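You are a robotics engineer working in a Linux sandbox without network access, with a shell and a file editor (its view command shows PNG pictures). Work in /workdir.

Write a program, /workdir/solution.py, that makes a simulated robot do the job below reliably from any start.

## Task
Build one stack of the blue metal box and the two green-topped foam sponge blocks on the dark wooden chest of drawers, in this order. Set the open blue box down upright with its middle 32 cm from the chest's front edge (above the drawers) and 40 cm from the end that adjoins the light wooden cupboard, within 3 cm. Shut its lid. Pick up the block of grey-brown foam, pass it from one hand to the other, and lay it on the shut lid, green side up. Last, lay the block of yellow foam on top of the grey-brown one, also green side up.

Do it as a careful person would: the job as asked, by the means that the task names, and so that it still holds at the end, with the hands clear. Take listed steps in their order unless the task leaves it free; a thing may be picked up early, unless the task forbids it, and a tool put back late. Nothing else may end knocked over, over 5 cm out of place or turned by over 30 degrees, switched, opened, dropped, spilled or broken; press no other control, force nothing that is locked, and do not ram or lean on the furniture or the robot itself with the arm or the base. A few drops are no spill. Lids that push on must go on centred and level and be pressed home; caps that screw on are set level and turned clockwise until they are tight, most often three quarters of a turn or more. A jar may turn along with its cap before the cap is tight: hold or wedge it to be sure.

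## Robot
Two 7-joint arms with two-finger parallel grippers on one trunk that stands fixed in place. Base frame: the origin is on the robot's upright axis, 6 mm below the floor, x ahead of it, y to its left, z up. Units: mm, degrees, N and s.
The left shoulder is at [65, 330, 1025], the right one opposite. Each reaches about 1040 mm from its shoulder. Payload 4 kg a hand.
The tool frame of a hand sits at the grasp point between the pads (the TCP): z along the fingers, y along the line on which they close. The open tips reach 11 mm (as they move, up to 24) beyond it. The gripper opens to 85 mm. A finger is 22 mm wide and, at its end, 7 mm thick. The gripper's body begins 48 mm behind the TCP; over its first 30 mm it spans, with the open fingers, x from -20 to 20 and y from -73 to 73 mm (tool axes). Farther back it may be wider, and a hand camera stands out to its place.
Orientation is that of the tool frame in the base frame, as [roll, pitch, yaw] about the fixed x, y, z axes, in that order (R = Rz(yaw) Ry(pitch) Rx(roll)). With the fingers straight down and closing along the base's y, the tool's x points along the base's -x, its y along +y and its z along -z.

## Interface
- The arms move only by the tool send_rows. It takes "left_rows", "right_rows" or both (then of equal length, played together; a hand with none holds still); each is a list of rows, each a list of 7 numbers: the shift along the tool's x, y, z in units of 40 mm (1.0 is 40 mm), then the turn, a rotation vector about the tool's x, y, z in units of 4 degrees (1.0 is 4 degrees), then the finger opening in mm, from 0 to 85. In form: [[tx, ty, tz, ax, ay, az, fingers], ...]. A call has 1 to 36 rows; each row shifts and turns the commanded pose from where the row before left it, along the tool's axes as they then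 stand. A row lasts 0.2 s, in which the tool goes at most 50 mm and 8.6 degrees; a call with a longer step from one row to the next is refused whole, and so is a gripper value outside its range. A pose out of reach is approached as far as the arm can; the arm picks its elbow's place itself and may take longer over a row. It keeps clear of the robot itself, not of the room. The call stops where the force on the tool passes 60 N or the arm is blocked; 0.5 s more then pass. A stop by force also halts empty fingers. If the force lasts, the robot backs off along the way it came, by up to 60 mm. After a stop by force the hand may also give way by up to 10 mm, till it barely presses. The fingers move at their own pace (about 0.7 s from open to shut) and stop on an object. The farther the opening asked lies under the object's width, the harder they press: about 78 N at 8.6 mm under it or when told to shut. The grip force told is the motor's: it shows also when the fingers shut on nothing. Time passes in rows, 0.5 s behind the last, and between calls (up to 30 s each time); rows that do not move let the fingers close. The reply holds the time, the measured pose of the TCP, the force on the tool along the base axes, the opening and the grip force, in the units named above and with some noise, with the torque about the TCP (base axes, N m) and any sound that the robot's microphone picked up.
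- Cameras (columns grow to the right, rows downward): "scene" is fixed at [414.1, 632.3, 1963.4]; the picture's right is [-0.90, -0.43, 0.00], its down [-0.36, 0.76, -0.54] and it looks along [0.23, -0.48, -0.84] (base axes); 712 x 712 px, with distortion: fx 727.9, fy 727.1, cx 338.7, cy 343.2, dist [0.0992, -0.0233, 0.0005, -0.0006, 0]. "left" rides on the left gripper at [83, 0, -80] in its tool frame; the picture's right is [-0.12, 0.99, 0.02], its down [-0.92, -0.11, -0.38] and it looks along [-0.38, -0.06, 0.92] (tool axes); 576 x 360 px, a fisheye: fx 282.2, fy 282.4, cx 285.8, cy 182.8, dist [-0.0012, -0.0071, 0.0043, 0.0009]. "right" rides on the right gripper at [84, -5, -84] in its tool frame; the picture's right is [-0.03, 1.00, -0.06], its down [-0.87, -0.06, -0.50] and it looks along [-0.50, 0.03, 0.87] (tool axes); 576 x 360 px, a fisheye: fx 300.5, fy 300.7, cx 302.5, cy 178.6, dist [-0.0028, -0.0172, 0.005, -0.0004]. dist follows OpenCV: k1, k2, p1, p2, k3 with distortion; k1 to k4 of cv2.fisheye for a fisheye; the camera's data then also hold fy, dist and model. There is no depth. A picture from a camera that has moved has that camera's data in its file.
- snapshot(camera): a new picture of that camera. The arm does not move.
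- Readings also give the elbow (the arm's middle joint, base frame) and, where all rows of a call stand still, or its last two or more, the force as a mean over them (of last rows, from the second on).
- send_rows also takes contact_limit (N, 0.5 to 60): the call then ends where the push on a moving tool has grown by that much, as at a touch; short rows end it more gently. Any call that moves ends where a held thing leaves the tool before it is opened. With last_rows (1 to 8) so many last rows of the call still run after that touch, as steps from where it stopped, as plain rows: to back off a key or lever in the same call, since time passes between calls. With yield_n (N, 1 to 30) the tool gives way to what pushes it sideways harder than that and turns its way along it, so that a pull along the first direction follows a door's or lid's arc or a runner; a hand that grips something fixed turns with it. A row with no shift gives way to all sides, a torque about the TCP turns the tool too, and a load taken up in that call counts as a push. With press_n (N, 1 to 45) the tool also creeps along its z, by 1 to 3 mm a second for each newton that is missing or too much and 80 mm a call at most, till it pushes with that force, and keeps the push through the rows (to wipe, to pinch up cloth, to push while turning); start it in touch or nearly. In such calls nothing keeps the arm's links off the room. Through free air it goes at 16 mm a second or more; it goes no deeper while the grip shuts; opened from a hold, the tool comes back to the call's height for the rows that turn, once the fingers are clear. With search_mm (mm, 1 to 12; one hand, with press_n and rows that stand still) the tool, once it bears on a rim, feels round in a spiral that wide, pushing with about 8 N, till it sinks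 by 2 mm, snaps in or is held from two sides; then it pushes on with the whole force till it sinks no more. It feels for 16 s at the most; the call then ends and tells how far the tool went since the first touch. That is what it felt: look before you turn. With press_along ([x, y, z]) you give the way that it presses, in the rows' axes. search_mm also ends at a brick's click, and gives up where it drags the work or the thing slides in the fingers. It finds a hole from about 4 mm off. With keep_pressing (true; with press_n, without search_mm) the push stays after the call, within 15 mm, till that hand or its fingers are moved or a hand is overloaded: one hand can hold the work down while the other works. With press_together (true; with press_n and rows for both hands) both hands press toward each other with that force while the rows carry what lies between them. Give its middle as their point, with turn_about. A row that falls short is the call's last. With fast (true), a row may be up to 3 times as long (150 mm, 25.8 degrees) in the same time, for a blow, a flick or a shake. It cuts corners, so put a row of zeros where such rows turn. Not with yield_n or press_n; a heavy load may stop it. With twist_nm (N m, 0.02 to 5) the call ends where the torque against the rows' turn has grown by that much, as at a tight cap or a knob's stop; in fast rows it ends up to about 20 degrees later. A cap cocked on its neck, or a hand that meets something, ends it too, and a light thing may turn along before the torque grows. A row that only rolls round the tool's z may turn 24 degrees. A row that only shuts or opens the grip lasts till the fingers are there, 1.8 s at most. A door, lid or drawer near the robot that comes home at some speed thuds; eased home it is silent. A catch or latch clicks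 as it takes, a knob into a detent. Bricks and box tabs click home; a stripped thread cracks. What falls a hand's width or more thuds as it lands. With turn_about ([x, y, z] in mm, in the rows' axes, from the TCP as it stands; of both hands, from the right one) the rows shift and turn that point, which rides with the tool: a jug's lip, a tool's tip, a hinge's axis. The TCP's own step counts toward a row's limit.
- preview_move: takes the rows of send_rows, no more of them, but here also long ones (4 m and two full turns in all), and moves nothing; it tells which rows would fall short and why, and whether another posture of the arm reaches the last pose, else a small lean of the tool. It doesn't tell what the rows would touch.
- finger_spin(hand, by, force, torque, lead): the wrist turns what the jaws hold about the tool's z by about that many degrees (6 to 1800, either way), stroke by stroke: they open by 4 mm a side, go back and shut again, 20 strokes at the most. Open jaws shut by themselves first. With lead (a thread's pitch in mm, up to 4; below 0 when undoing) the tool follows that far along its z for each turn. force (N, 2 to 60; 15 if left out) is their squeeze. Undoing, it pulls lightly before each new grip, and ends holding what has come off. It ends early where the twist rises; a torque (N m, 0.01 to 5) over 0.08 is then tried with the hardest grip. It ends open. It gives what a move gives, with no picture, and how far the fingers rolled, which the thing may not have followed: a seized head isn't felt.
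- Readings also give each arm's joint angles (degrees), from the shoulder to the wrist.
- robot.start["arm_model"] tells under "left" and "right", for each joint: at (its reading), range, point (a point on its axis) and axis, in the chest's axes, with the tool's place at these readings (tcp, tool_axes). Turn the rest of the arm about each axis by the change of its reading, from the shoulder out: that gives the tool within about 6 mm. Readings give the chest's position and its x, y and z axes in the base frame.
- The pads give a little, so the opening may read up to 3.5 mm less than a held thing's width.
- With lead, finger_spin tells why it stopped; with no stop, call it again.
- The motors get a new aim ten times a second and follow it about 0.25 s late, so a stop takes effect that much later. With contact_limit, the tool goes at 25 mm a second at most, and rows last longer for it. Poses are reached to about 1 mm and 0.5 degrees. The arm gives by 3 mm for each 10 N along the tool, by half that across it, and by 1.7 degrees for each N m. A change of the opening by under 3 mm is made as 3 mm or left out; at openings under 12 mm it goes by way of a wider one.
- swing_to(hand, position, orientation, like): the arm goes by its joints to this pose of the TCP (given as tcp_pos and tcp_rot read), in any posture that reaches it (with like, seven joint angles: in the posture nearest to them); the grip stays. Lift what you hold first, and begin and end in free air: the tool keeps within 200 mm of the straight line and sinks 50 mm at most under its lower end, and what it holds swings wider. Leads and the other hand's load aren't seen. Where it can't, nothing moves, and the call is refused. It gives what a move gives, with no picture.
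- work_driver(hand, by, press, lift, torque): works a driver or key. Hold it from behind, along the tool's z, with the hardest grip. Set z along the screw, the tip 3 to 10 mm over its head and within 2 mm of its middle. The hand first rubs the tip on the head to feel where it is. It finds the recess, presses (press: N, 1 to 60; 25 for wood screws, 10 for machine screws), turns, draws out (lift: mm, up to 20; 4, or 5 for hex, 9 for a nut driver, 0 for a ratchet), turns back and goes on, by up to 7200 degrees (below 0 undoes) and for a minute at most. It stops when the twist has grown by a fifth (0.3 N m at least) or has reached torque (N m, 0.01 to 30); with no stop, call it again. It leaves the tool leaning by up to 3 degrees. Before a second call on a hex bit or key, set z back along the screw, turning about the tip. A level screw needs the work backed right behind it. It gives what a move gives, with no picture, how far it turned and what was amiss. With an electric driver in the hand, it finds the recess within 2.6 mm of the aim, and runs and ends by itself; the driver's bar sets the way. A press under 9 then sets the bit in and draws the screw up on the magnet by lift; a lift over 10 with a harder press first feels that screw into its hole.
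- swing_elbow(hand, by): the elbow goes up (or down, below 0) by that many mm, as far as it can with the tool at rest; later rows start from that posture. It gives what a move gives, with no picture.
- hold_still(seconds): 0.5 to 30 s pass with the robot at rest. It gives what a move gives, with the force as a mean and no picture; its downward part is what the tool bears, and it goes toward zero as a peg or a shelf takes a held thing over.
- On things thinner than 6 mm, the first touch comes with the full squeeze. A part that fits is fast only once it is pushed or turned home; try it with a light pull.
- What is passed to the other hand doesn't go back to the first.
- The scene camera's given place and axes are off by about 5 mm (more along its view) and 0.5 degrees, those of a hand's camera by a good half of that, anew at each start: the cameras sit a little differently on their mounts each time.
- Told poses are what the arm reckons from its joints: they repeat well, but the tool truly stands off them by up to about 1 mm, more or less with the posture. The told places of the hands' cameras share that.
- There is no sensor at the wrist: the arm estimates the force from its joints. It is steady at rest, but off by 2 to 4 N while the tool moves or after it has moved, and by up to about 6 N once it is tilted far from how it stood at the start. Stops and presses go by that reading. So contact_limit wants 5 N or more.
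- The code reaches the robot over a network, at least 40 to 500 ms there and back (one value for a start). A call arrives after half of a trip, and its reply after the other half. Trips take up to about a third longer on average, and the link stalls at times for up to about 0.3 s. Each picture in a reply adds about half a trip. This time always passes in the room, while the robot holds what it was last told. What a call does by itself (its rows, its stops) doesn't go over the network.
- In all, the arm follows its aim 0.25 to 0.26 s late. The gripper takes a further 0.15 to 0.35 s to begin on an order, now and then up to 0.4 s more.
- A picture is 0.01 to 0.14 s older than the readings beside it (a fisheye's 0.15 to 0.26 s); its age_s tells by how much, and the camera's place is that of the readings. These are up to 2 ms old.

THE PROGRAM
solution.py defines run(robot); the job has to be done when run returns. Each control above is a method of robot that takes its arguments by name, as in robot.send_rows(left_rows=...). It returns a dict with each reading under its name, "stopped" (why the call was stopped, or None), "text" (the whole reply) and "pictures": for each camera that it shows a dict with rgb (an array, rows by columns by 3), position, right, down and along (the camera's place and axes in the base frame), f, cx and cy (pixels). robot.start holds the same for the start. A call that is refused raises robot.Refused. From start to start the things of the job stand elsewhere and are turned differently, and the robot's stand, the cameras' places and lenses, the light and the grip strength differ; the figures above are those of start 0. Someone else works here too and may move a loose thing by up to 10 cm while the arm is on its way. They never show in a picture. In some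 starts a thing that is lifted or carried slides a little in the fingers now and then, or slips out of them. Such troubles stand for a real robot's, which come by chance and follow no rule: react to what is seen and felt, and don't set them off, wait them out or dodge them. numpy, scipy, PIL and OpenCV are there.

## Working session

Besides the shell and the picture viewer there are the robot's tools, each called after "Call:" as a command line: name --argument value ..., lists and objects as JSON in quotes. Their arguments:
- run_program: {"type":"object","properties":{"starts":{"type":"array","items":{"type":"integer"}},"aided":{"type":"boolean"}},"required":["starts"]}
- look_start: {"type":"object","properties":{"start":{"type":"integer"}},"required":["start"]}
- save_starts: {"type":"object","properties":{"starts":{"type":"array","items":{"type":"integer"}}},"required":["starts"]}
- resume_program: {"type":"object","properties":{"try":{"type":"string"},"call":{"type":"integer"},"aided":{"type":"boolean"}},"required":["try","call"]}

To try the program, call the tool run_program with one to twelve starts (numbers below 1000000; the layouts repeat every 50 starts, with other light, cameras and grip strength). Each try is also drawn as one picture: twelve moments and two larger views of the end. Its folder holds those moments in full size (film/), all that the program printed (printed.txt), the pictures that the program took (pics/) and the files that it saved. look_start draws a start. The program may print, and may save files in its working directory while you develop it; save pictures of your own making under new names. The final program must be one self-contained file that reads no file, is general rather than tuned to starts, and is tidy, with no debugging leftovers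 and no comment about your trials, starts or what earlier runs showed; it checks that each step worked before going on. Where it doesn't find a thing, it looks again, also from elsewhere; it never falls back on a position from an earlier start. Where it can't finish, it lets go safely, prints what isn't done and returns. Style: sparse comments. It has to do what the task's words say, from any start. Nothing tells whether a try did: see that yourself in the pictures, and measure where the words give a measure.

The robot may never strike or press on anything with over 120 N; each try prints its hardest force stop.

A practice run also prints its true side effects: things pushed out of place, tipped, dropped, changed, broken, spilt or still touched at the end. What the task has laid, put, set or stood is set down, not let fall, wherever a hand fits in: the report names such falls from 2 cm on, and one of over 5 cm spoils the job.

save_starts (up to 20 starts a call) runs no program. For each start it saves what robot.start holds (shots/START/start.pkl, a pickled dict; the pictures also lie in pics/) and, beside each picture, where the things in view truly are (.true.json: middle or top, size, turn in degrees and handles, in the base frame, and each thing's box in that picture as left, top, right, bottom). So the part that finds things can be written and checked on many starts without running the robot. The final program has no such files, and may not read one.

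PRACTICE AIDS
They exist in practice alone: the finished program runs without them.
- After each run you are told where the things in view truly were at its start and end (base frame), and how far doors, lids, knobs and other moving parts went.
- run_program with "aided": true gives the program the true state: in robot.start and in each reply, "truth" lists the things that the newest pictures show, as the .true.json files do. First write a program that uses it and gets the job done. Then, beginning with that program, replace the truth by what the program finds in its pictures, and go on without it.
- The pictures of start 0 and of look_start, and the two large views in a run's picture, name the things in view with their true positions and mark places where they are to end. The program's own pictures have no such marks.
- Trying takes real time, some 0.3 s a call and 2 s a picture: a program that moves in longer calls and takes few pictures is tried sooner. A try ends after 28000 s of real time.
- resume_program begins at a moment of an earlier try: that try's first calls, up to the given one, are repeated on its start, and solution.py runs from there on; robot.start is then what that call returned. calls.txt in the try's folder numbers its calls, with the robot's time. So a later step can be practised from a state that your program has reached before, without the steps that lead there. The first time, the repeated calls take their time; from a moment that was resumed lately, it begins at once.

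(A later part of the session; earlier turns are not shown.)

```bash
            spot = min(self.free_spots(name, [now.yaw - self.chest.frame.yaw]),
                       key=lambda s: self.cost(name, hand, grip, [s]) + norm(s.p - now.p) / 300)
            try:
                self.withdraw(OTHER[hand])
                self.carry(hand, spot)
            except self.troubles:
                now = rig.pose(hand) @ grip.inverse()
                spot = now.moved((spot.p[2] - now.p[2]) * UP)
            self.set_down(hand, spot)

    def work(self):
        for rounds_left in range(ROUNDS, -1, -1):
            try:
                self.let_go()
                self.survey()
                steps = self.undone()
                if not steps or not rounds_left:
                    return
                steps[0][0]()
            except self.troubles as trouble:
                print(f"Setback: {trouble}")
                self.tries["dev"] += 1
                if self.tries["dev"] > 3:
                    return


def run(robot):
    job = Job(robot)
    job.work()
    words = [words for _, words in job.undone()]
    print("Not done: " + "; ".join(words) + "." if words else "Done: the stack stands at its place.")
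E
sed -i 's/^from dataclasses import/from collections import Counter\nfrom dataclasses import/' dev/p1_geometry.py
sed -i 's/def fit_box(views, guess, height_spread=3.0/def fit_box(views, guess, height_spread=0.5/' dev/p2_vision.py
python3 - <<'E'
s=open('/workdir/dev/devwrap.py').read()
s=s.replace("REFUSED {e}')","REFUSED {e}', str(kw)[:300])").replace("{self.box_error():.1f}","{norm(self.box_error()):.1f}")
s=s.replace("            elif name == 'snapshot'","            elif name == 'preview_move' and 'fall short' in r['text']: print('PREVIEW', r['text'][:400])\n            elif name == 'snapshot'")
open('/workdir/dev/devwrap.py','w').write(s)
E
sh dev/build.sh
cat > dev/t4.py <<'E'
# offline planning check with the truth
from ds import *
from kin import load,truth
import io,contextlib
class R: Refused=ValueError
class Stop(Exception): pass
for i in range(35):
    T=truth(i); R.start=load(i); j=Job(R); j.chest=true_chest(T); j.box=true_box(T); t0=time.time()
    if 'sponge' not in T or 'grimy old sponge' not in T: continue
    j.sponges={'grey':true_sponge(T,'grimy old sponge'),'yellow':true_sponge(T,'sponge')}
    out=[i]
    def cb(grips,target): out.append('box '+' '.join(f"{h[0]}{np.degrees(np.arcsin(g.z[0])):.0f}/{g.p[0]:.0f}" for h,g in grips.items())+f" cl{clearance(hand_balls(j.box.frame@grips['left'],44),j.chest.blocks()):.0f}")
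    j.carry_box=cb; j.place_box(); j.box.frame=j.chest.goal
    c,g=min(((posture(h,LidGrip(j.box,h,s).stages())[0]+s/100,(h[0],s)) for h,s in product(SIDE,(0,6,12,18)))); out.append(f'lid {g[0]}{g[1]} {c:.2f}')
    j.box.angle=0
    def f(name,hand,grip,start,target):
        out.append(f"{name[0]}:{hand[0]} t{np.degrees(np.arcsin(grip.z[0]))*np.sign(grip.x[0]):.0f} {start.yaw:.0f}>{target.yaw:.0f} z{target.p[2]-j.chest.top:.0f}"); raise Stop
    j.fetch=f
    with contextlib.redirect_stdout(io.StringIO()):
        try: j.lay_grey()
        except Stop: pass
        except Setback as e: out.append(str(e))
        tg=[(j.box.frame@level([-20,0,j.box.shut_height+26],y),abs(y)/100) for y in range(-48,49,6)]
        c,t=min(((j.cost('grey','left',sponge_grip(60,23),[t])+p,t) for t,p in tg),key=lambda x:x[0]); out.append(f'lay {t.yaw-j.box.frame.yaw:.0f} {c:.2f}')
        j.sponges['grey'].frame=t.moved(-4*UP)
        try: j.lay_yellow()
        except Stop: pass
        except Setback as e: out.append(str(e))
    print(*out,f'{time.time()-t0:.1f}s',sep=' | ')
E
cd dev && python3 t4.py
```

```text
1239 dev/lib.py
0 | box l40/30 r45/30 cl15 | lid l0 0.07 | g:r t-20 5>96 z62 | lay 0 0.05 | y:l t30 -27>6 z145 | 0.3s
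1 | box l40/30 r40/30 cl10 | lid r0 0.07 | g:r t-20 -169>93 z62 | lay 0 0.04 | y:r t30 60>3 z142 | 0.3s
2 | box l45/10 r45/30 cl-0 | lid r0 0.07 | g:r t-20 93>84 z62 | lay 0 0.04 | y:r t30 -41>-6 z142 | 0.2s
3 | box l40/30 r50/-20 cl-5 | lid l6 0.24 | g:r t-20 48>97 z62 | lay 0 0.04 | y:l t60 45>7 z143 | 0.3s
4 | box l45/30 r40/30 cl37 | lid r0 0.09 | g:r t-20 168>85 z62 | lay 0 0.04 | y:l t0 -59>-5 z20 | 0.3s
5 | box l45/10 r45/30 cl12 | lid r0 0.07 | g:r t-20 -66>85 z62 | lay 0 0.07 | y:l t60 -52>-5 z143 | 0.3s
6 | box l45/30 r45/30 cl17 | lid r6 0.36 | g:r t45 -40>96 z62 | lay 0 0.05 | y:l t60 70>6 z143 | 0.2s
7 | box l40/30 r45/10 cl-12 | lid l0 0.08 | g:r t-20 68>96 z62 | lay 0 0.04 | y:l t40 28>6 z143 | 0.3s
8 | box l45/10 r40/30 cl19 | lid r0 0.07 | g:r t-20 66>84 z62 | lay 0 0.11 | y:l t60 -12>-6 z142 | 0.2s
9 | box l45/30 r45/30 cl18 | lid r0 0.09 | g:r t-20 41>89 z62 | lay 0 0.05 | y:l t40 7>-1 z145 | 0.3s
10 | box l40/30 r50/-20 cl-21 | lid r6 0.31 | g:l t20 -55>5 z20 | lay 0 0.04 | y:l t0 -50>5 z20 | 0.3s
11 | box l45/30 r45/30 cl17 | lid r0 0.06 | g:r t-20 -39>87 z62 | lay 0 0.04 | y:r t40 14>-3 z142 | 0.2s
12 | box l40/10 r40/30 cl-20 | lid r0 0.06 | g:r t-20 74>86 z62 | lay 0 0.07 | y:r t30 80>-4 z145 | 0.2s
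13 | box l40/-20 r40/30 cl-14 | lid r0 0.08 | g:r t-20 93>85 z62 | lay 0 0.09 | y:l t60 -48>-5 z143 | 0.2s
14 | box l40/30 r45/10 cl30 | lid l0 0.07 | g:r t-20 -160>87 z62 | lay 0 0.04 | y:l t30 -76>-3 z143 | 0.3s
15 | box l45/10 r45/10 cl11 | lid r0 0.19 | g:r t-20 -35>91 z62 | lay 0 0.06 | y:l t0 -66>1 z20 | 0.3s
16 | box l40/30 r45/30 cl4 | lid l0 0.08 | g:r t-20 -68>93 z62 | lay 0 0.05 | y:l t40 82>3 z143 | 0.3s
17 | box l45/30 r40/30 cl-4 | lid r0 0.09 | g:r t-20 71>88 z62 | lay -6 0.10 | y:r t30 43>-8 z142 | 0.2s
18 | box l45/-20 r40/30 cl-9 | lid r0 0.07 | g:r t-20 -55>84 z62 | lay -6 0.16 | y:r t40 86>-12 z143 | 0.2s
19 | box l30/30 r40/30 cl-22 | lid l0 0.06 | g:r t-20 -25>96 z62 | lay 0 0.05 | y:l t40 42>6 z140 | 0.3s
20 | box l45/30 r40/30 cl-28 | lid r0 0.06 | g:r t-20 91>91 z62 | lay 0 0.05 | y:r t30 76>1 z142 | 0.3s
21 | box l50/-20 r45/30 cl8 | lid r0 0.07 | g:r t-20 -61>86 z62 | lay -6 0.19 | y:r t40 68>-10 z143 | 0.2s
22 | box l40/30 r40/30 cl51 | lid r0 0.10 | g:r t-20 52>91 z62 | lay 0 0.03 | y:r t40 104>1 z145 | 0.2s
23 | box l40/30 r45/30 cl-34 | lid r0 0.12 | g:r t-20 -34>94 z62 | lay 0 0.04 | y:l t50 21>4 z145 | 0.2s
24 | box l40/30 r45/30 cl-7 | lid l6 0.18 | g:r t-20 81>97 z62 | lay 0 0.04 | y:r t50 88>7 z142 | 0.3s
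25 | box l40/30 r40/30 cl-34 | lid r0 0.08 | g:r t-20 26>88 z62 | lay 0 0.04 | y:r t40 85>-2 z143 | 0.3s
26 | box l45/10 r45/30 cl3 | lid r0 0.13 | g:r t-20 79>91 z62 | lay 0 0.13 | y:l t60 -46>1 z142 | 0.2s
27 | box l60/-20 r40/30 cl-2 | lid r0 0.07 | g:r t-20 -29>85 z62 | lay -6 0.14 | y:r t40 68>-11 z143 | 0.2s
28 | box l40/30 r45/30 cl16 | lid r0 0.12 | g:r t-20 104>96 z62 | lay 0 0.04 | y:l t50 -5>6 z142 | 0.2s
29 | box l45/30 r40/30 cl25 | lid r0 0.07 | g:r t-20 34>86 z62 | lay 0 0.04 | y:r t30 -41>-4 z142 | 0.3s
30 | box l45/10 r40/30 cl-1 | lid r0 0.11 | g:r t-20 4>89 z62 | lay -6 0.12 | y:r t40 79>-7 z143 | 0.3s
31 | box l40/30 r45/10 cl15 | lid l0 0.10 | g:r t-20 67>92 z62 | lay 0 0.06 | y:l t30 67>2 z146 | 0.3s
32 | box l45/30 r45/10 cl16 | lid r6 0.28 | g:r t-20 88>97 z62 | lay 0 0.04 | y:r t50 113>7 z146 | 0.3s
33 | box l45/30 r40/30 cl-0 | lid r0 0.07 | g:r t-20 -45>87 z62 | lay 0 0.04 | y:r t40 32>-3 z143 | 0.3s
34 | box l45/30 r40/30 cl-16 | lid r0 0.07 | g:r t-20 -55>85 z62 | lay 0 0.04 | y:l t50 12>-5 z145 | 0.3s
```

```bash
cd /workdir && ls && ls dev runs && wc -l dev/p*.py && cat dev/build.sh dev/log.sh
```

```text
dev
pics
runs
shots
solution.py
start0
view
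dev:
base.py
build.sh
cam.py
devwrap.py
ds.py
e1.py
e2.py
e3.py
e4.py
e5.py
e6.py
kin.py
lib.py
log.sh
mont.py
p1_geometry.py
p2_vision.py
p3_rig.py
p4_job.py
t1.py
t2.py
t3.py
t4.py
tail.py

runs:
003_start0
004_start0
005_start0
006_start0
007_start0
008_start0
009_start1
009_start12
009_start14
009_start18
009_start2
009_start20
009_start21
009_start3
009_start31
009_start6
009_start8
009_start9
010_start1
010_start3
011_start3
  204 dev/p1_geometry.py
  279 dev/p2_vision.py
  182 dev/p3_rig.py
  574 dev/p4_job.py
 1239 total
cd /workdir; cat dev/p1_geometry.py dev/p2_vision.py dev/p3_rig.py dev/p4_job.py > dev/lib.py; cat dev/lib.py dev/devwrap.py > solution.py; python3 -c "import solution" && wc -l dev/lib.py
# usage: log.sh dir [grep pattern]
grep -v "pic (\|fingers<survey" /workdir/runs/$1/log.txt | sed 's/ t[0-9]* / /; s/send_ //; s/: the force on the tool changed by as much as was asked; the commanded pose now lies on the row.s line, as far along as the tool got/ touch/; s/np.float64//g; s/  */ /g' | cut -c1-210
```

```bash
cd /workdir && cat dev/p1_geometry.py dev/p2_vision.py
```

```text
"""Place the open cash box, shut it, and stack the grey-brown and the yellow sponge on its lid.

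Lengths are in mm and angles in degrees, in the base frame unless a Frame says otherwise.
"""
from collections import Counter
from dataclasses import dataclass, replace
from functools import cached_property
from itertools import product

import cv2
import numpy as np
from scipy.ndimage import gaussian_filter1d, maximum_filter1d
from scipy.optimize import least_squares
from scipy.spatial.distance import cdist
from scipy.spatial.transform import Rotation

GOAL_FROM_FRONT, GOAL_FROM_END, GOAL_TOLERANCE = 320.0, 400.0, 30.0

X, Y, UP = np.eye(3)
SIDE = {"left": 1, "right": -1}
OTHER = {"left": "right", "right": "left"}


class Setback(Exception):
    """A step went otherwise than planned; it may be tried again after a fresh look."""


# ---------------------------------------------------------------- geometry

def norm(v):
    return float(np.linalg.norm(v))


def unit(v):
    return np.asarray(v, float) / norm(v)


def sin(angle):
    return np.sin(np.radians(angle))


def cos(angle):
    return np.cos(np.radians(angle))


def wrap(angle, period=360):
    return (angle + period / 2) % period - period / 2


def heading(angle):
    return np.array([cos(angle), sin(angle), 0.0])


def bearing(v):
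    return float(np.degrees(np.arctan2(v[1], v[0])))


def turn(axis, angle):
    return cv2.Rodrigues(unit(axis) * np.radians(angle))[0]


def rotation_vector(matrix):
    return Rotation.from_matrix(matrix).as_rotvec(degrees=True)


def pointing(yaw, tilt):
    """Tool axes, camera on top, with the fingers tilted from straight down toward yaw."""
    return turn(UP, yaw) @ turn(Y, -tilt) @ turn(X, 180)


class Frame:
    def __init__(self, p, R=np.eye(3)):
        self.p, self.R = np.array(p, float), np.array(R, float)
        self.x, self.y, self.z = self.R.T

    def __matmul__(self, other):
        return Frame(self.p + self.R @ other.p, self.R @ other.R)

    def inverse(self):
        return Frame(-self.R.T @ self.p, self.R.T)

    def world(self, points):
        return self.p + np.asarray(points, float) @ self.R.T

    def local(self, points):
        return (np.asarray(points, float) - self.p) @ self.R

    def moved(self, shift):
        return Frame(self.p + shift, self.R)

    def angle_to(self, other):
        return norm(rotation_vector(self.R.T @ other.R))

    def toward(self, other, part):
        step = Rotation.from_rotvec(part * rotation_vector(self.R.T @ other.R), degrees=True)
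        return Frame(self.p + part * (other.p - self.p), self.R @ step.as_matrix())

    @property
    def yaw(self):
        return bearing(self.x)


def level(p, yaw):
    return Frame(p, turn(UP, yaw))


QUADRANTS = np.repeat([[1, 1], [-1, 1], [-1, -1], [1, -1]], 3, axis=0)
ARCS = QUADRANTS * np.tile([[1, 0], [0.72, 0.72], [0, 1]], (4, 1))


def rounded_block(size_x, size_y, radius, *layers):
    """Corner points of a block with rounded upright edges; a layer is a height and an inset."""
    rings = [(QUADRANTS * (np.array([size_x, size_y]) / 2 - radius - inset) + ARCS * radius, z) for z, inset in layers]
    return np.vstack([np.column_stack([ring, np.full(len(ring), z)]) for ring, z in rings])


def distance_to_block(points, frame, low, high):
    local = frame.local(points)
    outside = np.maximum(np.asarray(low) - local, local - np.asarray(high))
    return np.linalg.norm(np.maximum(outside, 0), axis=-1) + np.minimum(outside.max(axis=-1), 0)


@dataclass
class Chest:
    """Origin: top front corner next to the cupboard; x runs to the back, -y along the front."""
    frame: Frame

    def spot(self, from_front, from_end, height=0.0, yaw=0.0):
        return self.frame @ level([from_front, -from_end, height], yaw)

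    @property
    def top(self):
        return self.frame.p[2]

    @property
    def goal(self):
        return self.spot(GOAL_FROM_FRONT, GOAL_FROM_END)

    def blocks(self):
        """Room left to the wall, the fan in the far corner and the things on the cupboard."""
        return [(self.frame, [480, -1500, 0], [900, 900, 900]), (self.frame, [230, -1100, 0], [600, -640, 410]),
                (self.frame, [20, 40, 0], [600, 900, 250])]


@dataclass
class Box:
    """Origin: middle of the bottom; x runs from the lock to the hinge. Sizes are first guesses."""
    frame: Frame
    length: float = 250.0
    width: float = 168.0
    height: float = 53.0
    angle: float = 105.0

    @property
    def lid_height(self):
        return 0.53 * self.height

    @property
    def shut_height(self):
        return self.height + 1 + self.lid_height

    def lid(self, angle=None):
        """Frame on the hinge that turns with the lid; the lid lies along its -x."""
        hinge = [self.width / 2 + 2, 0, self.height + 1]
        return self.frame @ Frame(hinge, turn(Y, self.angle if angle is None else angle))

    def solids(self):
        body = rounded_block(self.width, self.length, 7, (2, 7), (self.height, 0))
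        lid = rounded_block(self.width, self.length, 7, (0, 0), (self.lid_height - 2, 4))
        return [self.frame.world(body), self.lid().world(lid - (self.width / 2 + 2) * X)]

    def blocks(self):
        x, y = self.width / 2, self.length / 2
        key = (self.frame, [-x - 38, -16, 0], [-x, 16, 42])
        lid = (self.lid(), [-2 * x - 10, -y, 0], [0, y, self.lid_height])
        return [(self.frame, [-x, -y, 0], [x, y, self.height]), key, lid]


@dataclass
class Sponge:
    """Origin: its middle; x runs along its length and z out of the green side."""
    frame: Frame
    length: float = 91.0
    width: float = 61.0
    thickness: float = 33.0

    @property
    def half(self):
        return np.array([self.length, self.width, self.thickness]) / 2

    def solids(self):
        top = self.thickness / 2
        return [self.frame.world(rounded_block(self.length, self.width, 7, (top - 5, 0), (top, 0)))]

    def blocks(self):
        return [(self.frame, -self.half, self.half)]

    def balls(self):
        radius = self.thickness / 2
        middles = list(product(*(np.linspace(-1, 1, 3) * (size - radius + 3) for size in self.half[:2]), [0]))
        return np.column_stack([self.frame.world(middles), np.full(len(middles), radius)])



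# ---------------------------------------------------------------- seeing

@dataclass
class Blob:
    outline: np.ndarray
    middle: np.ndarray
    area: float


class View:
    """One picture with its camera. Outlines and middles of its blobs are unit rays."""

    def __init__(self, picture, hidden=(), on_hand=False):
        u, _, vt = np.linalg.svd(np.column_stack([picture[k] for k in ("right", "down", "along")]))
        self.frame = Frame(picture["position"], u @ vt)
        self.focal = np.array([picture["f"], picture.get("fy", picture["f"])], float)
        self.centre = np.array([picture["cx"], picture["cy"]], float)
        self.dist = np.array(picture.get("dist", np.zeros(5)), float)
        self.fisheye = picture.get("model") == "fisheye"
        self.on_hand = on_hand
        rgb = np.asarray(picture["rgb"], np.float32)
        self.log = np.log(cv2.GaussianBlur(rgb, (0, 0), 0.9) + 8)
        self.usable = np.zeros(rgb.shape[:2], np.uint8)
        self.usable[2:-2, 2:-2] = 1
        if self.fisheye:
            black = cv2.morphologyEx((rgb.max(axis=2) < 6).astype(np.uint8), cv2.MORPH_OPEN, np.ones((5, 5)))
            self.usable[cv2.dilate(black, np.ones((9, 9))) > 0] = 0
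        for *middle, radius in hidden:
            ball = self.frame.local(middle)
            if ball[2] > radius + 0.25 * norm(ball):
                pixels = 3 + self.focal[0] * radius / norm(ball)
                cv2.circle(self.usable, self.project([middle])[0].astype(int).tolist(), int(pixels), 0, -1)

    def error(self, distance):
        return 2.5 + 0.005 * distance if self.on_hand else 5 + 0.008 * distance

    def project(self, points):
        c = self.frame.local(points)
        if not self.fisheye:
            c[..., 2] = np.maximum(c[..., 2], 0.8 * np.hypot(c[..., 0], c[..., 1]))
            flat = cv2.projectPoints(c.reshape(-1, 3), np.zeros(3), np.zeros(3), np.eye(3), self.dist)[0]
            return flat.reshape(*c.shape[:-1], 2) * self.focal + self.centre
        radius = np.hypot(c[..., 0], c[..., 1]) + 1e-9
        angle = np.minimum(np.arctan2(radius, c[..., 2]), 1.5)
        bent = angle * np.polyval([*self.dist[3::-1], 1], angle ** 2)
        return c[..., :2] * (bent / radius)[..., None] * self.focal + self.centre

    def rays(self, pixels):
        flat = ((np.asarray(pixels, float) - self.centre) / self.focal).reshape(-1, 1, 2)
        undistort = cv2.fisheye.undistortPoints if self.fisheye else cv2.undistortPoints
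        rays = np.column_stack([undistort(flat, np.eye(3), self.dist)[:, 0], np.ones(len(flat))])
        return rays / np.linalg.norm(rays, axis=1, keepdims=True) @ self.frame.R.T

    def colours(self, points):
        """Log colours at a grid of points; NaN where the picture doesn't show them."""
        pixels = self.project(points).astype(np.float32)
        values = cv2.remap(self.log, pixels, None, cv2.INTER_LINEAR)
        values[cv2.remap(self.usable, pixels, None, cv2.INTER_NEAREST) == 0] = np.nan
        return values

    def at_height(self, ray, z):
        return self.frame.p + ray * (z - self.frame.p[2]) / min(ray[2], -0.05)

    @cached_property
    def blue(self):
        r, g, b = np.moveaxis(self.log, 2, 0)
        strength = np.minimum(b - r - 0.33, 1.6 * (b - g - 0.2))
        # The outer walls mirror the wood, so they are only a little bluer than their surroundings.
        near = cv2.dilate(cv2.erode(strength, np.ones((3, 3))), np.ones((15, 15))) > 0
        ground = cv2.erode(cv2.GaussianBlur(b - r, (0, 0), 2), np.ones((17, 17)))
        return self.regions((strength > 0) | near & (b - r > np.maximum(ground + 0.33, -0.1)), strength > 0.12)

    @cached_property
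    def green(self):
        r, g, b = np.moveaxis(self.log, 2, 0)
        strength = np.min([g - r, g - b + 0.1, g - (r + b) / 2], axis=0)
        return self.regions(strength > 0.11, strength > 0.17)

    def regions(self, mask, sure):
        mask = cv2.morphologyEx(mask.astype(np.uint8), cv2.MORPH_CLOSE, np.ones((3, 3)))
        mask = cv2.morphologyEx(mask, cv2.MORPH_OPEN, cv2.getStructuringElement(cv2.MORPH_ELLIPSE, (5, 5)))
        count, labels, stats, middles = cv2.connectedComponentsWithStats(mask)
        blobs = []
        for k in range(1, count):
            area = stats[k, cv2.CC_STAT_AREA]
            if area < 120 or sure[labels == k].mean() < 0.3:
                continue
            contours = cv2.findContours((labels == k).astype(np.uint8), cv2.RETR_EXTERNAL, cv2.CHAIN_APPROX_NONE)[0]
            edge = max(contours, key=len)[:, 0]
            edge = edge[::max(1, len(edge) // 110)]
            edge = edge[self.usable[edge[:, 1], edge[:, 0]] > 0]
            if len(edge) >= 12:
                blobs.append(Blob(self.rays(edge), self.rays(middles[k])[0], area / self.focal.prod()))
        return sorted(blobs, key=lambda blob: -blob.area)


class Sighting:
    """Blobs of one view, laid out in mm on a plane through the thing that faces the camera."""

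    def __init__(self, view, blobs, middle):
        self.view, self.blobs = view, blobs
        self.distance = norm(middle - view.frame.p)
        z = unit(middle - view.frame.p)
        x = unit(np.cross(view.frame.y, z))
        self.frame = Frame(view.frame.p, np.column_stack([x, np.cross(z, x), z]))
        self.outline = self.flatten(view.frame.p + self.distance * np.vstack([b.outline for b in blobs]))
        self.area = sum(b.area for b in blobs) * self.distance ** 2
        self.shift = np.zeros(2)

    def flatten(self, points):
        c = self.frame.local(points)
        return c[:, :2] / np.maximum(c[:, 2:], 5.0) * self.distance

    def hull(self, solid):
        flat = self.flatten(solid)
        return flat[cv2.convexHull(flat.astype(np.float32), returnPoints=False)[:, 0]]

    def gaps(self, solids):
        """Signed distance of each outline point from the silhouette of the convex solids."""
        gaps = []
        for solid in solids:
            hull = self.hull(solid)
            normals = (np.roll(hull, -1, axis=0) - hull)[:, ::-1] * [1, -1]
            normals /= np.linalg.norm(normals, axis=1, keepdims=True) + 1e-12
            gaps.append(((self.outline + self.shift) @ normals.T - (hull * normals).sum(axis=1)).max(axis=1))
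        return np.min(gaps, axis=0)

    def agreement(self, solids):
        return float(np.mean(np.abs(self.gaps(solids)) < 2.5 + 0.002 * self.distance))

    def coverage(self, solid):
        return self.area / cv2.contourArea(self.hull(solid).astype(np.float32))


def sightings_near(views, colour, solids, within):
    middle = np.vstack(solids).mean(axis=0)
    sightings = []
    for view in views:
        blobs = [b for b in getattr(view, colour) if b.middle @ unit(middle - view.frame.p) > 0.5
                 and np.median(Sighting(view, [b], middle).gaps(solids)) < within]
        if blobs:
            sightings.append(Sighting(view, [b for b in blobs if b.area > 0.25 * blobs[0].area], middle))
    return sightings


def fit(build, spreads, sightings, shape=lambda thing: thing.solids()):
    """Fit build(changes) to the outlines; each camera may be off by its usual error.

    Returns the thing and the share of the outlines that it explains."""
    spreads = np.array(spreads, float)
    n = len(spreads)

    def residuals(values, scale):
        solids = shape(build(values[:n] * spreads))
        parts = [values]
        for sighting, shift in zip(sightings, values[n:].reshape(-1, 2)):
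            sighting.shift = shift * sighting.view.error(sighting.distance)
            gaps = sighting.gaps(solids) / (1 + 0.001 * sighting.distance)
            parts.append(0.6 * scale * np.sign(gaps) * np.sqrt(np.log1p((gaps / scale) ** 2)))
        return np.concatenate(parts)

    values = np.zeros(n + 2 * len(sightings))
    for scale in (10.0, 1.2):
        values = least_squares(residuals, values, args=(scale,), max_nfev=25, ftol=1e-4).x
    residuals(values, 1.0)
    thing = build(values[:n] * spreads)
    return thing, float(np.mean([s.agreement(shape(thing)) for s in sightings]))


def fit_box(views, guess, height_spread=0.5, size_spread=0.003):
    def build(d):
        frame = level(guess.frame.p + d[:3], guess.frame.yaw + d[3])
        size = np.array([guess.length, guess.width + d[5], guess.height + d[6]]) * (1 + d[4])
        return Box(frame, *size, guess.angle + d[7])

    sightings = sightings_near(views, "blue", guess.solids(), 60)
    if not sightings:
        return guess, 0.0
    spreads = [60, 60, height_spread, 25, size_spread, 60 * size_spread, 50 * size_spread, 15]
    return fit(build, spreads, sightings)


def search_box(views, model, **spreads):
    """Best fit to the large blue blobs, whatever the box's turn and the lid's angle."""
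    best = (model, 0.0)
    blobs = [(view, blob) for rank in (0, 1) for view in views for blob in view.blue[rank:rank + 1]]
    for yaw, angle, (view, blob) in product((model.frame.yaw, -35, 35), (model.angle, 0, 105, 50), blobs):
        middle = view.at_height(blob.middle, model.frame.p[2] + 65) - 65 * UP
        if blob.area * norm(middle - view.frame.p) ** 2 > 0.3 * model.length * model.width:
            guess = replace(model, frame=level(middle - 0.4 * angle * heading(yaw), yaw), angle=angle)
            best = max(best, fit_box(views, guess, **spreads), key=lambda result: result[1])
        if best[1] > 0.85:
            break
    return best


def fit_sponge(sightings, guess, shifts=(40, 40, 2), turns=(0.1, 0.1, 40), size_spread=0.3):
    def build(d):
        change = Frame(d[:3], Rotation.from_rotvec(d[3:6], degrees=True).as_matrix())
        return replace(guess, frame=guess.frame @ change, length=guess.length + d[6], width=guess.width + d[7])

    if not sightings:
        return guess, 0.0
    return fit(build, [*shifts, *turns, size_spread, size_spread], sightings)


def yellowness(sightings, sponge):
    """How much more green than blue the foam on the visible sides is; None if no side shows."""
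    values, weights = [], []
    for sighting, axis, sign in product(sightings, (0, 1), (1, -1)):
        view, grid = sighting.view, np.zeros((4, 12, 3))
        grid[..., axis] = sign * sponge.half[axis]
        grid[..., 1 - axis] = np.linspace(-0.7, 0.7, 12) * sponge.half[1 - axis]
        grid[..., 2] = np.linspace(-9, 2, 4)[:, None]
        points = sponge.frame.world(grid) - sighting.frame.R[:, :2] @ sighting.shift
        to_camera = view.frame.p - points.mean(axis=(0, 1))
        pixels = sign * sponge.frame.R[:, axis] @ unit(to_camera) * 24 * view.focal[0] / norm(to_camera)
        r, g, b = np.moveaxis(view.colours(points), 2, 0)
        foam = (g - r < 0.15) & (b - r < 0.15)
        if pixels > 2.5 and foam.sum() > 12:
            values.append(np.median((g - b)[foam]))
            weights.append(pixels ** 2 * foam.mean())
    return float(np.average(values, weights=weights)) if values else None


def search_sponges(views, heights):
    """Sponges lying green side up on one of the heights, each with its sightings."""
    candidates = []
    for view, z in product(views, heights):
        for blob in view.green[:5]:
            outline = np.array([view.at_height(ray, z + 30) for ray in blob.outline])
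            (x, y), (a, b), yaw = cv2.minAreaRect(outline[:, :2].astype(np.float32))
            if not (55 < max(a, b) < 135 and min(a, b) > 35):
                continue
            guess = Sponge(level([x, y, z + 16], yaw if a > b else yaw + 90))
            sightings = sightings_near(views, "green", guess.solids(), 12)
            sponge, _ = fit_sponge(sightings, guess, (40, 40, 3), (3, 3, 40), 1)
            solids = sponge.solids()
            merit = sum(s.agreement(solids) * min(1, s.coverage(solids[0]) + 0.1)
                        - 0.05 * (norm(s.shift) / s.view.error(s.distance)) ** 2 for s in sightings)
            candidates.append((merit - 0.02 * abs(sponge.frame.p[2] - z - 16), sponge, sightings))
    found, used = [], set()
    for merit, sponge, sightings in sorted(candidates, key=lambda candidate: -candidate[0]):
        blobs = {id(blob) for sighting in sightings for blob in sighting.blobs}
        if merit > 0.6 and not blobs & used:
            found.append((sponge, sightings))
            used |= blobs
    return found


def steepest_rise(views, frame, across, along, mix, enough):
    """Where along the frame's x a mix of the log colours rises most, on lines along its y."""
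    a, b = np.meshgrid(across, along, indexing="ij")
    points = frame.world(np.stack([a, b, 0 * a], axis=-1))
    slopes = gaussian_filter1d(np.hstack([view.colours(points) @ mix for view in views]), 1.5, axis=0, order=1)
    rise = np.nansum(np.tanh(slopes / enough), axis=1) / (np.isfinite(slopes).sum(axis=1) + 0.2 * len(along))
    return float(rise.max()), float(across[rise.argmax()])


def find_chest(front_views, end_view, top):
    """The chest's edges, from views down on its front and one down on the gap to the cupboard."""
    redness, lightness = np.array([1.0, -1.0, 0.0]), np.ones(3) / 3
    foot = np.array([*end_view.frame.p[:2], top])
    across, along, yaw = np.arange(-260.0, 60), np.arange(-720.0, -50, 8), 0.0
    for turns in (np.arange(-16, 16.1, 0.5), np.arange(-0.5, 0.6, 0.1)):
        rise, offset, yaw = max((*steepest_rise(front_views, level(foot, angle), across, along, redness, 0.03), angle)
                                for angle in yaw + turns)
    if rise < 0.2:
        raise Setback("the chest's front edge doesn't show")
    front = level(foot + offset * heading(yaw), yaw)

    sideways, along = front @ level([0, 0, 0], 90), np.arange(-440.0, -25, 4)
    rise, cupboard = steepest_rise([end_view], sideways, np.arange(-200.0, 200), along, lightness, 0.15)
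    if rise < 0.2:
        raise Setback("the cupboard's edge doesn't show")
    _, end = steepest_rise([end_view], sideways, cupboard + np.arange(-36.0, -10), along, -redness, 0.03)
    return Chest(front.moved(end * front.y))
```

```bash
cd /workdir && cat dev/p3_rig.py dev/devwrap.py
```

```text
# ---------------------------------------------------------------- the arms

UPPER_ARM, FOREARM, WRIST_TO_TCP = 420.8, 314.4, 309.5
FOLDED, STRETCHED = 270.0, 720.0
JOINT_LIMITS = np.array([175, 126, 175, 145, 150, 117, 175])
OPEN = 85.0


def shoulder(hand):
    return np.array([60.0, 330.0 * SIDE[hand], 1025.0])


def stretch(hand, tool):
    return norm(tool.p - WRIST_TO_TCP * tool.z - shoulder(hand))


def within_reach(hand, tool, margin):
    """The pose, raised or drawn toward the shoulder until the arm is neither folded nor stretched."""
    while stretch(hand, tool) < FOLDED + 3 * margin:
        tool = tool.moved(10 * UP)
    inward = unit((shoulder(hand) - tool.p + WRIST_TO_TCP * tool.z) * [1, 1, 0])
    nearer = (tool.moved(shift * inward) for shift in range(0, 400, 5))
    return next((pose for pose in nearer if stretch(hand, pose) < STRETCHED - margin), tool)


def euler_zyz(matrix):
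    """Both sets of angles about z, y and z again that make up the rotation."""
    first, last = bearing(matrix[:, 2]), bearing(matrix[2] * [-1, 1, 0])
    middle = np.degrees(np.arccos(np.clip(matrix[2, 2], -1, 1)))
    return [(first, middle, last), (wrap(first + 180), -middle, wrap(last + 180))]


def postures(hand, tool):
    """Strain and joint angles of the easiest elbow-up posture, for either bend of the wrist."""
    side, span = SIDE[hand], stretch(hand, tool)
    best = [(np.inf, None)] * 2
    if not FOLDED < span < STRETCHED:
        return best
    line = (tool.p - WRIST_TO_TCP * tool.z - shoulder(hand)) / span
    along = (UPPER_ARM ** 2 - FOREARM ** 2 + span ** 2) / (2 * span * UPPER_ARM)
    bend = np.degrees(np.arccos((span ** 2 - UPPER_ARM ** 2 - FOREARM ** 2) / (2 * UPPER_ARM * FOREARM)))
    for swivel in np.arange(-30, 46, 15) + 0.1:
        upper = along * line + np.sqrt(1 - along ** 2) * turn(line, -side * swivel) @ unit(UP - line * line[2])
        hinge = unit(np.cross(upper, line))
        elbow = np.column_stack([np.cross(hinge, upper), hinge, upper])
        root = min(euler_zyz(elbow), key=lambda angles: abs(angles[2]))
        for k, wrist in enumerate(euler_zyz((elbow @ turn(Y, bend)).T @ tool.R @ turn(UP, 180))):
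            joints = np.array([*root, bend, *wrist]) * [-side, 1, side, 1, side, 1, side]
            strain = np.sum((joints / JOINT_LIMITS) ** 8) + (swivel / 100) ** 2 + 0.3 * (span / STRETCHED) ** 30
            if strain < best[k][0]:
                best[k] = (float(strain), joints)
    return best


def posture(hand, tools):
    """Worst strain over the poses (1 or more is out of range), and the joint angles to begin with."""
    bends = zip(*(postures(hand, tool) for tool in tools))
    return min(((max(strain for strain, _ in bend), bend[0][1]) for bend in bends), key=lambda choice: choice[0])


def fingertip(opening):
    """How far the tips reach beyond the TCP."""
    return np.sqrt(57 ** 2 - (opening / 2 - 5) ** 2) - 32


def hand_balls(tool, opening):
    """Balls (x, y, z, radius) that fill out the fingers, the gripper, its camera and the wrist."""
    pad, tip = opening / 2, fingertip(opening)
    links = [[(0, 0, -92, 40), (0, 0, -WRIST_TO_TCP, 54)], [(-38, 0, -100, 24), (86, 0, -96, 26)],
             [(55, -25, -150, 25), (55, 25, -150, 25)]]
    for x, s in product((-7, 7), (-1, 1)):
        knuckle = (x, s * (pad + 20), tip - 50, 11)
        links += [[(x, s * (pad + 4), tip - 4, 5), (x, s * (pad + 7), tip - 36, 7)],
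                  [(x, s * (pad + 7), tip - 36, 7), knuckle], [knuckle, (x, s * 56, -88, 12)],
                  [(x, s * (pad + 7), tip - 44, 11), (x, s * 13, -76, 12)]]
    balls = np.vstack([np.linspace(a, b, 7) for a, b in links])
    return np.column_stack([tool.world(balls[:, :3]), balls[:, 3]])


def clearance(balls, blocks):
    return min(float((distance_to_block(balls[:, :3], *block) - balls[:, 3]).min()) for block in blocks)


def distance_between(balls, others):
    return float((cdist(balls[:, :3], others[:, :3]) - balls[:, 3:] - others[:, 3]).min())


class Rig:
    """The robot's controls in terms of poses. Rows go on from the last aim, which is kept here."""

    def __init__(self, robot):
        self.robot, self.reply = robot, robot.start
        self.aim = {hand: self.pose(hand) for hand in SIDE}
        self.opening = dict.fromkeys(SIDE, OPEN)
        self.mount = {hand: self.pose(hand).inverse() @ View(robot.start["pictures"][hand]).frame for hand in SIDE}
        self.clicks = 0

    def call(self, control, **arguments):
        self.reply = control(**arguments)
        self.clicks += any(line.startswith("heard") and "click" in line for line in self.reply["text"].splitlines())
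        return not self.reply["stopped"]

    def reading(self, hand, name):
        return np.array(self.reply[f"{hand}_{name}"], float)

    def pose(self, hand):
        axes = Rotation.from_euler("xyz", self.reading(hand, "tcp_rot"), degrees=True).as_matrix()
        return Frame(self.reading(hand, "tcp_pos"), axes)

    def balls(self, hand):
        tool = self.pose(hand)
        joints = [tool.p - WRIST_TO_TCP * tool.z, self.reading(hand, "elbow"), shoulder(hand)]
        arm = [np.linspace([*a, 55], [*b, 55], 8) for a, b in zip(joints, joints[1:])]
        return np.vstack([hand_balls(tool, min(OPEN, self.reading(hand, "grip_width"))), *arm])

    def look(self, *cameras):
        self.call(self.robot.hold_still, seconds=0.5)
        hidden = np.vstack([self.balls(hand) for hand in SIDE])
        return [View(self.robot.snapshot(camera=camera)["pictures"][camera], hidden, camera in SIDE)
                for camera in cameras]

    def viewpoint(self, hand, place, yaw, tilt):
        """The tool's pose with its camera at a place, looking tilted from straight down toward yaw."""
        mount = self.mount[hand]
        axes = pointing(yaw, tilt + np.degrees(np.arctan2(-mount.z[0], mount.z[2])))
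        return within_reach(hand, Frame(place - axes @ mount.p, axes), 10)

    def rows(self, paths, step, angle):
        rows = {f"{hand}_rows": [] for hand in paths}
        for legs in zip(*(zip([self.aim[hand], *path], path) for hand, path in paths.items())):
            count = 1 + int(max(max(norm(b.p - a.p) / step, a.angle_to(b) / angle) for a, b in legs))
            for hand, (a, b) in zip(paths, legs):
                for k in range(count):
                    change = a.toward(b, k / count).inverse() @ a.toward(b, (k + 1) / count)
                    row = np.r_[change.p / 40, rotation_vector(change.R) / 4, self.opening[hand]]
                    rows[f"{hand}_rows"].append(row.tolist())
        return rows

    def require_reach(self, paths):
        if "would fall short" in self.robot.preview_move(**self.rows(paths, 400, 90))["text"]:
            raise Setback("the way planned is out of reach")

    def follow(self, paths, step=36.0, loaded=False, **options):
        """Lead the hands along their lists of poses together. False if something stopped them.

        A loaded hand stands off its aim, so its reading isn't taken for the new aim."""
        rows = self.rows(paths, step, 8)
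        arrived = all(self.call(self.robot.send_rows, **{key: rows[key][k:k + 36] for key in rows}, **options)
                      for k in range(0, max(map(len, rows.values())), 36))
        for hand, path in paths.items():
            self.aim[hand] = path[-1] if loaded and arrived else self.pose(hand)
        return arrived

    def move(self, paths, step=36.0, **options):
        if not self.follow(paths, step, **options):
            raise Setback(f"a move was {self.reply['stopped']}")
        for hand, path in paths.items():
            if norm(self.pose(hand).p - path[-1].p) > 14 or self.pose(hand).angle_to(path[-1]) > 7:
                raise Setback(f"the {hand} hand didn't get to its aim")

    def press(self, hand, force, path):
        """Bear down with a force along the path; returns the height of the TCP at its end."""
        self.follow({hand: path}, step=3, press_n=force, press_along=(-UP @ path[0].R).tolist())
        return self.pose(hand).p[2]

    def fingers(self, hands, opening):
        self.opening.update(dict.fromkeys(hands, float(opening)))
        self.call(self.robot.send_rows, **{f"{hand}_rows": [[0, 0, 0, 0, 0, 0, float(opening)]] * 3 for hand in hands})

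    def swing(self, hand, tool, later=()):
        """Go by the joints to a pose in free air, in a posture that also suits the later poses."""
        _, joints = posture(hand, [tool, *later])
        if joints is None:
            raise Setback(f"a place is out of the {hand} hand's reach")
        orientation = Rotation.from_matrix(tool.R).as_euler("xyz", degrees=True)
        arrived = self.call(self.robot.swing_to, hand=hand, position=tool.p.tolist(),
                            orientation=orientation.tolist(), like=joints.tolist())
        self.aim[hand] = self.pose(hand)
        if not arrived:
            raise Setback(f"a swing was {self.reply['stopped']}")




# ---- dev only
import pickle as _pickle
np.set_printoptions(precision=1, suppress=True, linewidth=220)
TRUTH = {}
SHOTS = []
class _Spy:
    def __init__(self, robot):
        self._r = robot; self.start = robot.start; self.Refused = robot.Refused; self.n = 0
        self._note(robot.start)
    def _note(self, r):
        for t in r.get('truth') or []: TRUTH[t['name']] = t
    def __getattr__(self, name):
        f = getattr(self._r, name)
        def call(**kw):
            import inspect
            self.n += 1
            who = '<'.join([fr.function for fr in inspect.stack(0)[1:8] if fr.function not in ('follow', 'move', 'look', '_spy_look', 'swing', '<listcomp>', '<genexpr>', '<lambda>')][:2])
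            try: r = f(**kw)
            except Exception as e:
                print(f'[{self.n}] {name} {who} REFUSED {e}', str(kw)[:300]); raise
            self._note(r)
            if name not in ('snapshot', 'preview_move', 'hold_still'):
                hs = [h for h in SIDE if h + '_rows' in kw or kw.get('hand') == h]
                extra = [l for l in r['text'].split('\n') if l and not l.startswith(('left', 'right', 'chest', 'time', 'stopped', 'truth'))]
                print(f"[{self.n}] {name[:5]} {who} t{r['time']:.0f}", 'STOP ' + r['stopped'] if r['stopped'] else '', *[e[:160] for e in extra],
                      *[f"| {h[0]} {np.array(r[h + '_tcp_pos'])} F{np.round(r[h + '_force']).astype(int)} w{r[h + '_grip_width']} g{r[h + '_gripper_force']} q{np.round(r[h + '_joint angles']).astype(int)}" for h in hs])
            elif name == 'preview_move' and 'fall short' in r['text']: print('PREVIEW', r['text'][:400])
            elif name == 'snapshot': self.last = r['pictures'][kw['camera']]; self.tag = (self.n, kw['camera'], who); self.pics.append((self.tag, self.last))
            return r
        return call
_look = Rig.look
def _spy_look(self, *cameras):
    self.robot.pics = []
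    views = _look(self, *cameras)
    hidden = np.vstack([self.balls(hand) for hand in SIDE])
    for tag, pic in self.robot.pics:
        SHOTS.append(dict(tag=tag, pic=pic, hidden=hidden, truth=dict(TRUTH), pose={h: (self.pose(h).p, self.pose(h).R) for h in SIDE}))
        print('   pic', tag)
    return views
Rig.look = _spy_look
_run = run
def run(robot):
    import contextlib, traceback
    with open('log.txt', 'w') as fh, contextlib.redirect_stdout(fh):
        try: _run(_Spy(robot))
        except Exception: print('!!', traceback.format_exc())
    _pickle.dump(dict(shots=SHOTS, start=robot.start), open('shots.pkl', 'wb'))
    for l in open('log.txt'):
        if l.startswith(('!!', 'Setback', 'Not done', 'Done', '==')): print(l.rstrip()[:200])

def _true_box():
    b = TRUTH['cash box']; return Box(level([*b['centre'][:2], b['foot_top_z'][0]], wrap(b['yaw'] + 90)), *b['size'], TRUTH['cash box lid']['now'])
if 'Job' in globals():
    _survey = Job.survey
    def _spy_survey(self):
        _survey(self)
        msg = f'survey: box err {norm(self.box_error()):.1f} angle {self.box.angle:.1f} left {len(self.undone())}'
        if 'cash box' in TRUTH and 'packing chest top' in TRUTH:
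            tb = _true_box(); c = TRUTH['packing chest top']; tc = level(c['top'], c['yaw'] + 90) @ Frame([-c['size'][1] / 2, c['size'][0] / 2, 0])
            msg += f' | goal {tc.local(self.chest.spot(320, 400).p) - [320, -400, 0]} box {self.box.frame.p - tb.frame.p} true off {(tc.local(tb.frame.p) - [320, -400, 0])[:2]} lid {tb.angle}'
            for n, k in (('grey', 'grimy old sponge'), ('yellow', 'sponge')):
                if k in TRUTH and n in self.sponges: msg += f" {n[0]} {np.round(self.sponges[n].frame.p - TRUTH[k]['centre']).astype(int)}"
        print(msg)
    Job.survey = _spy_survey
```

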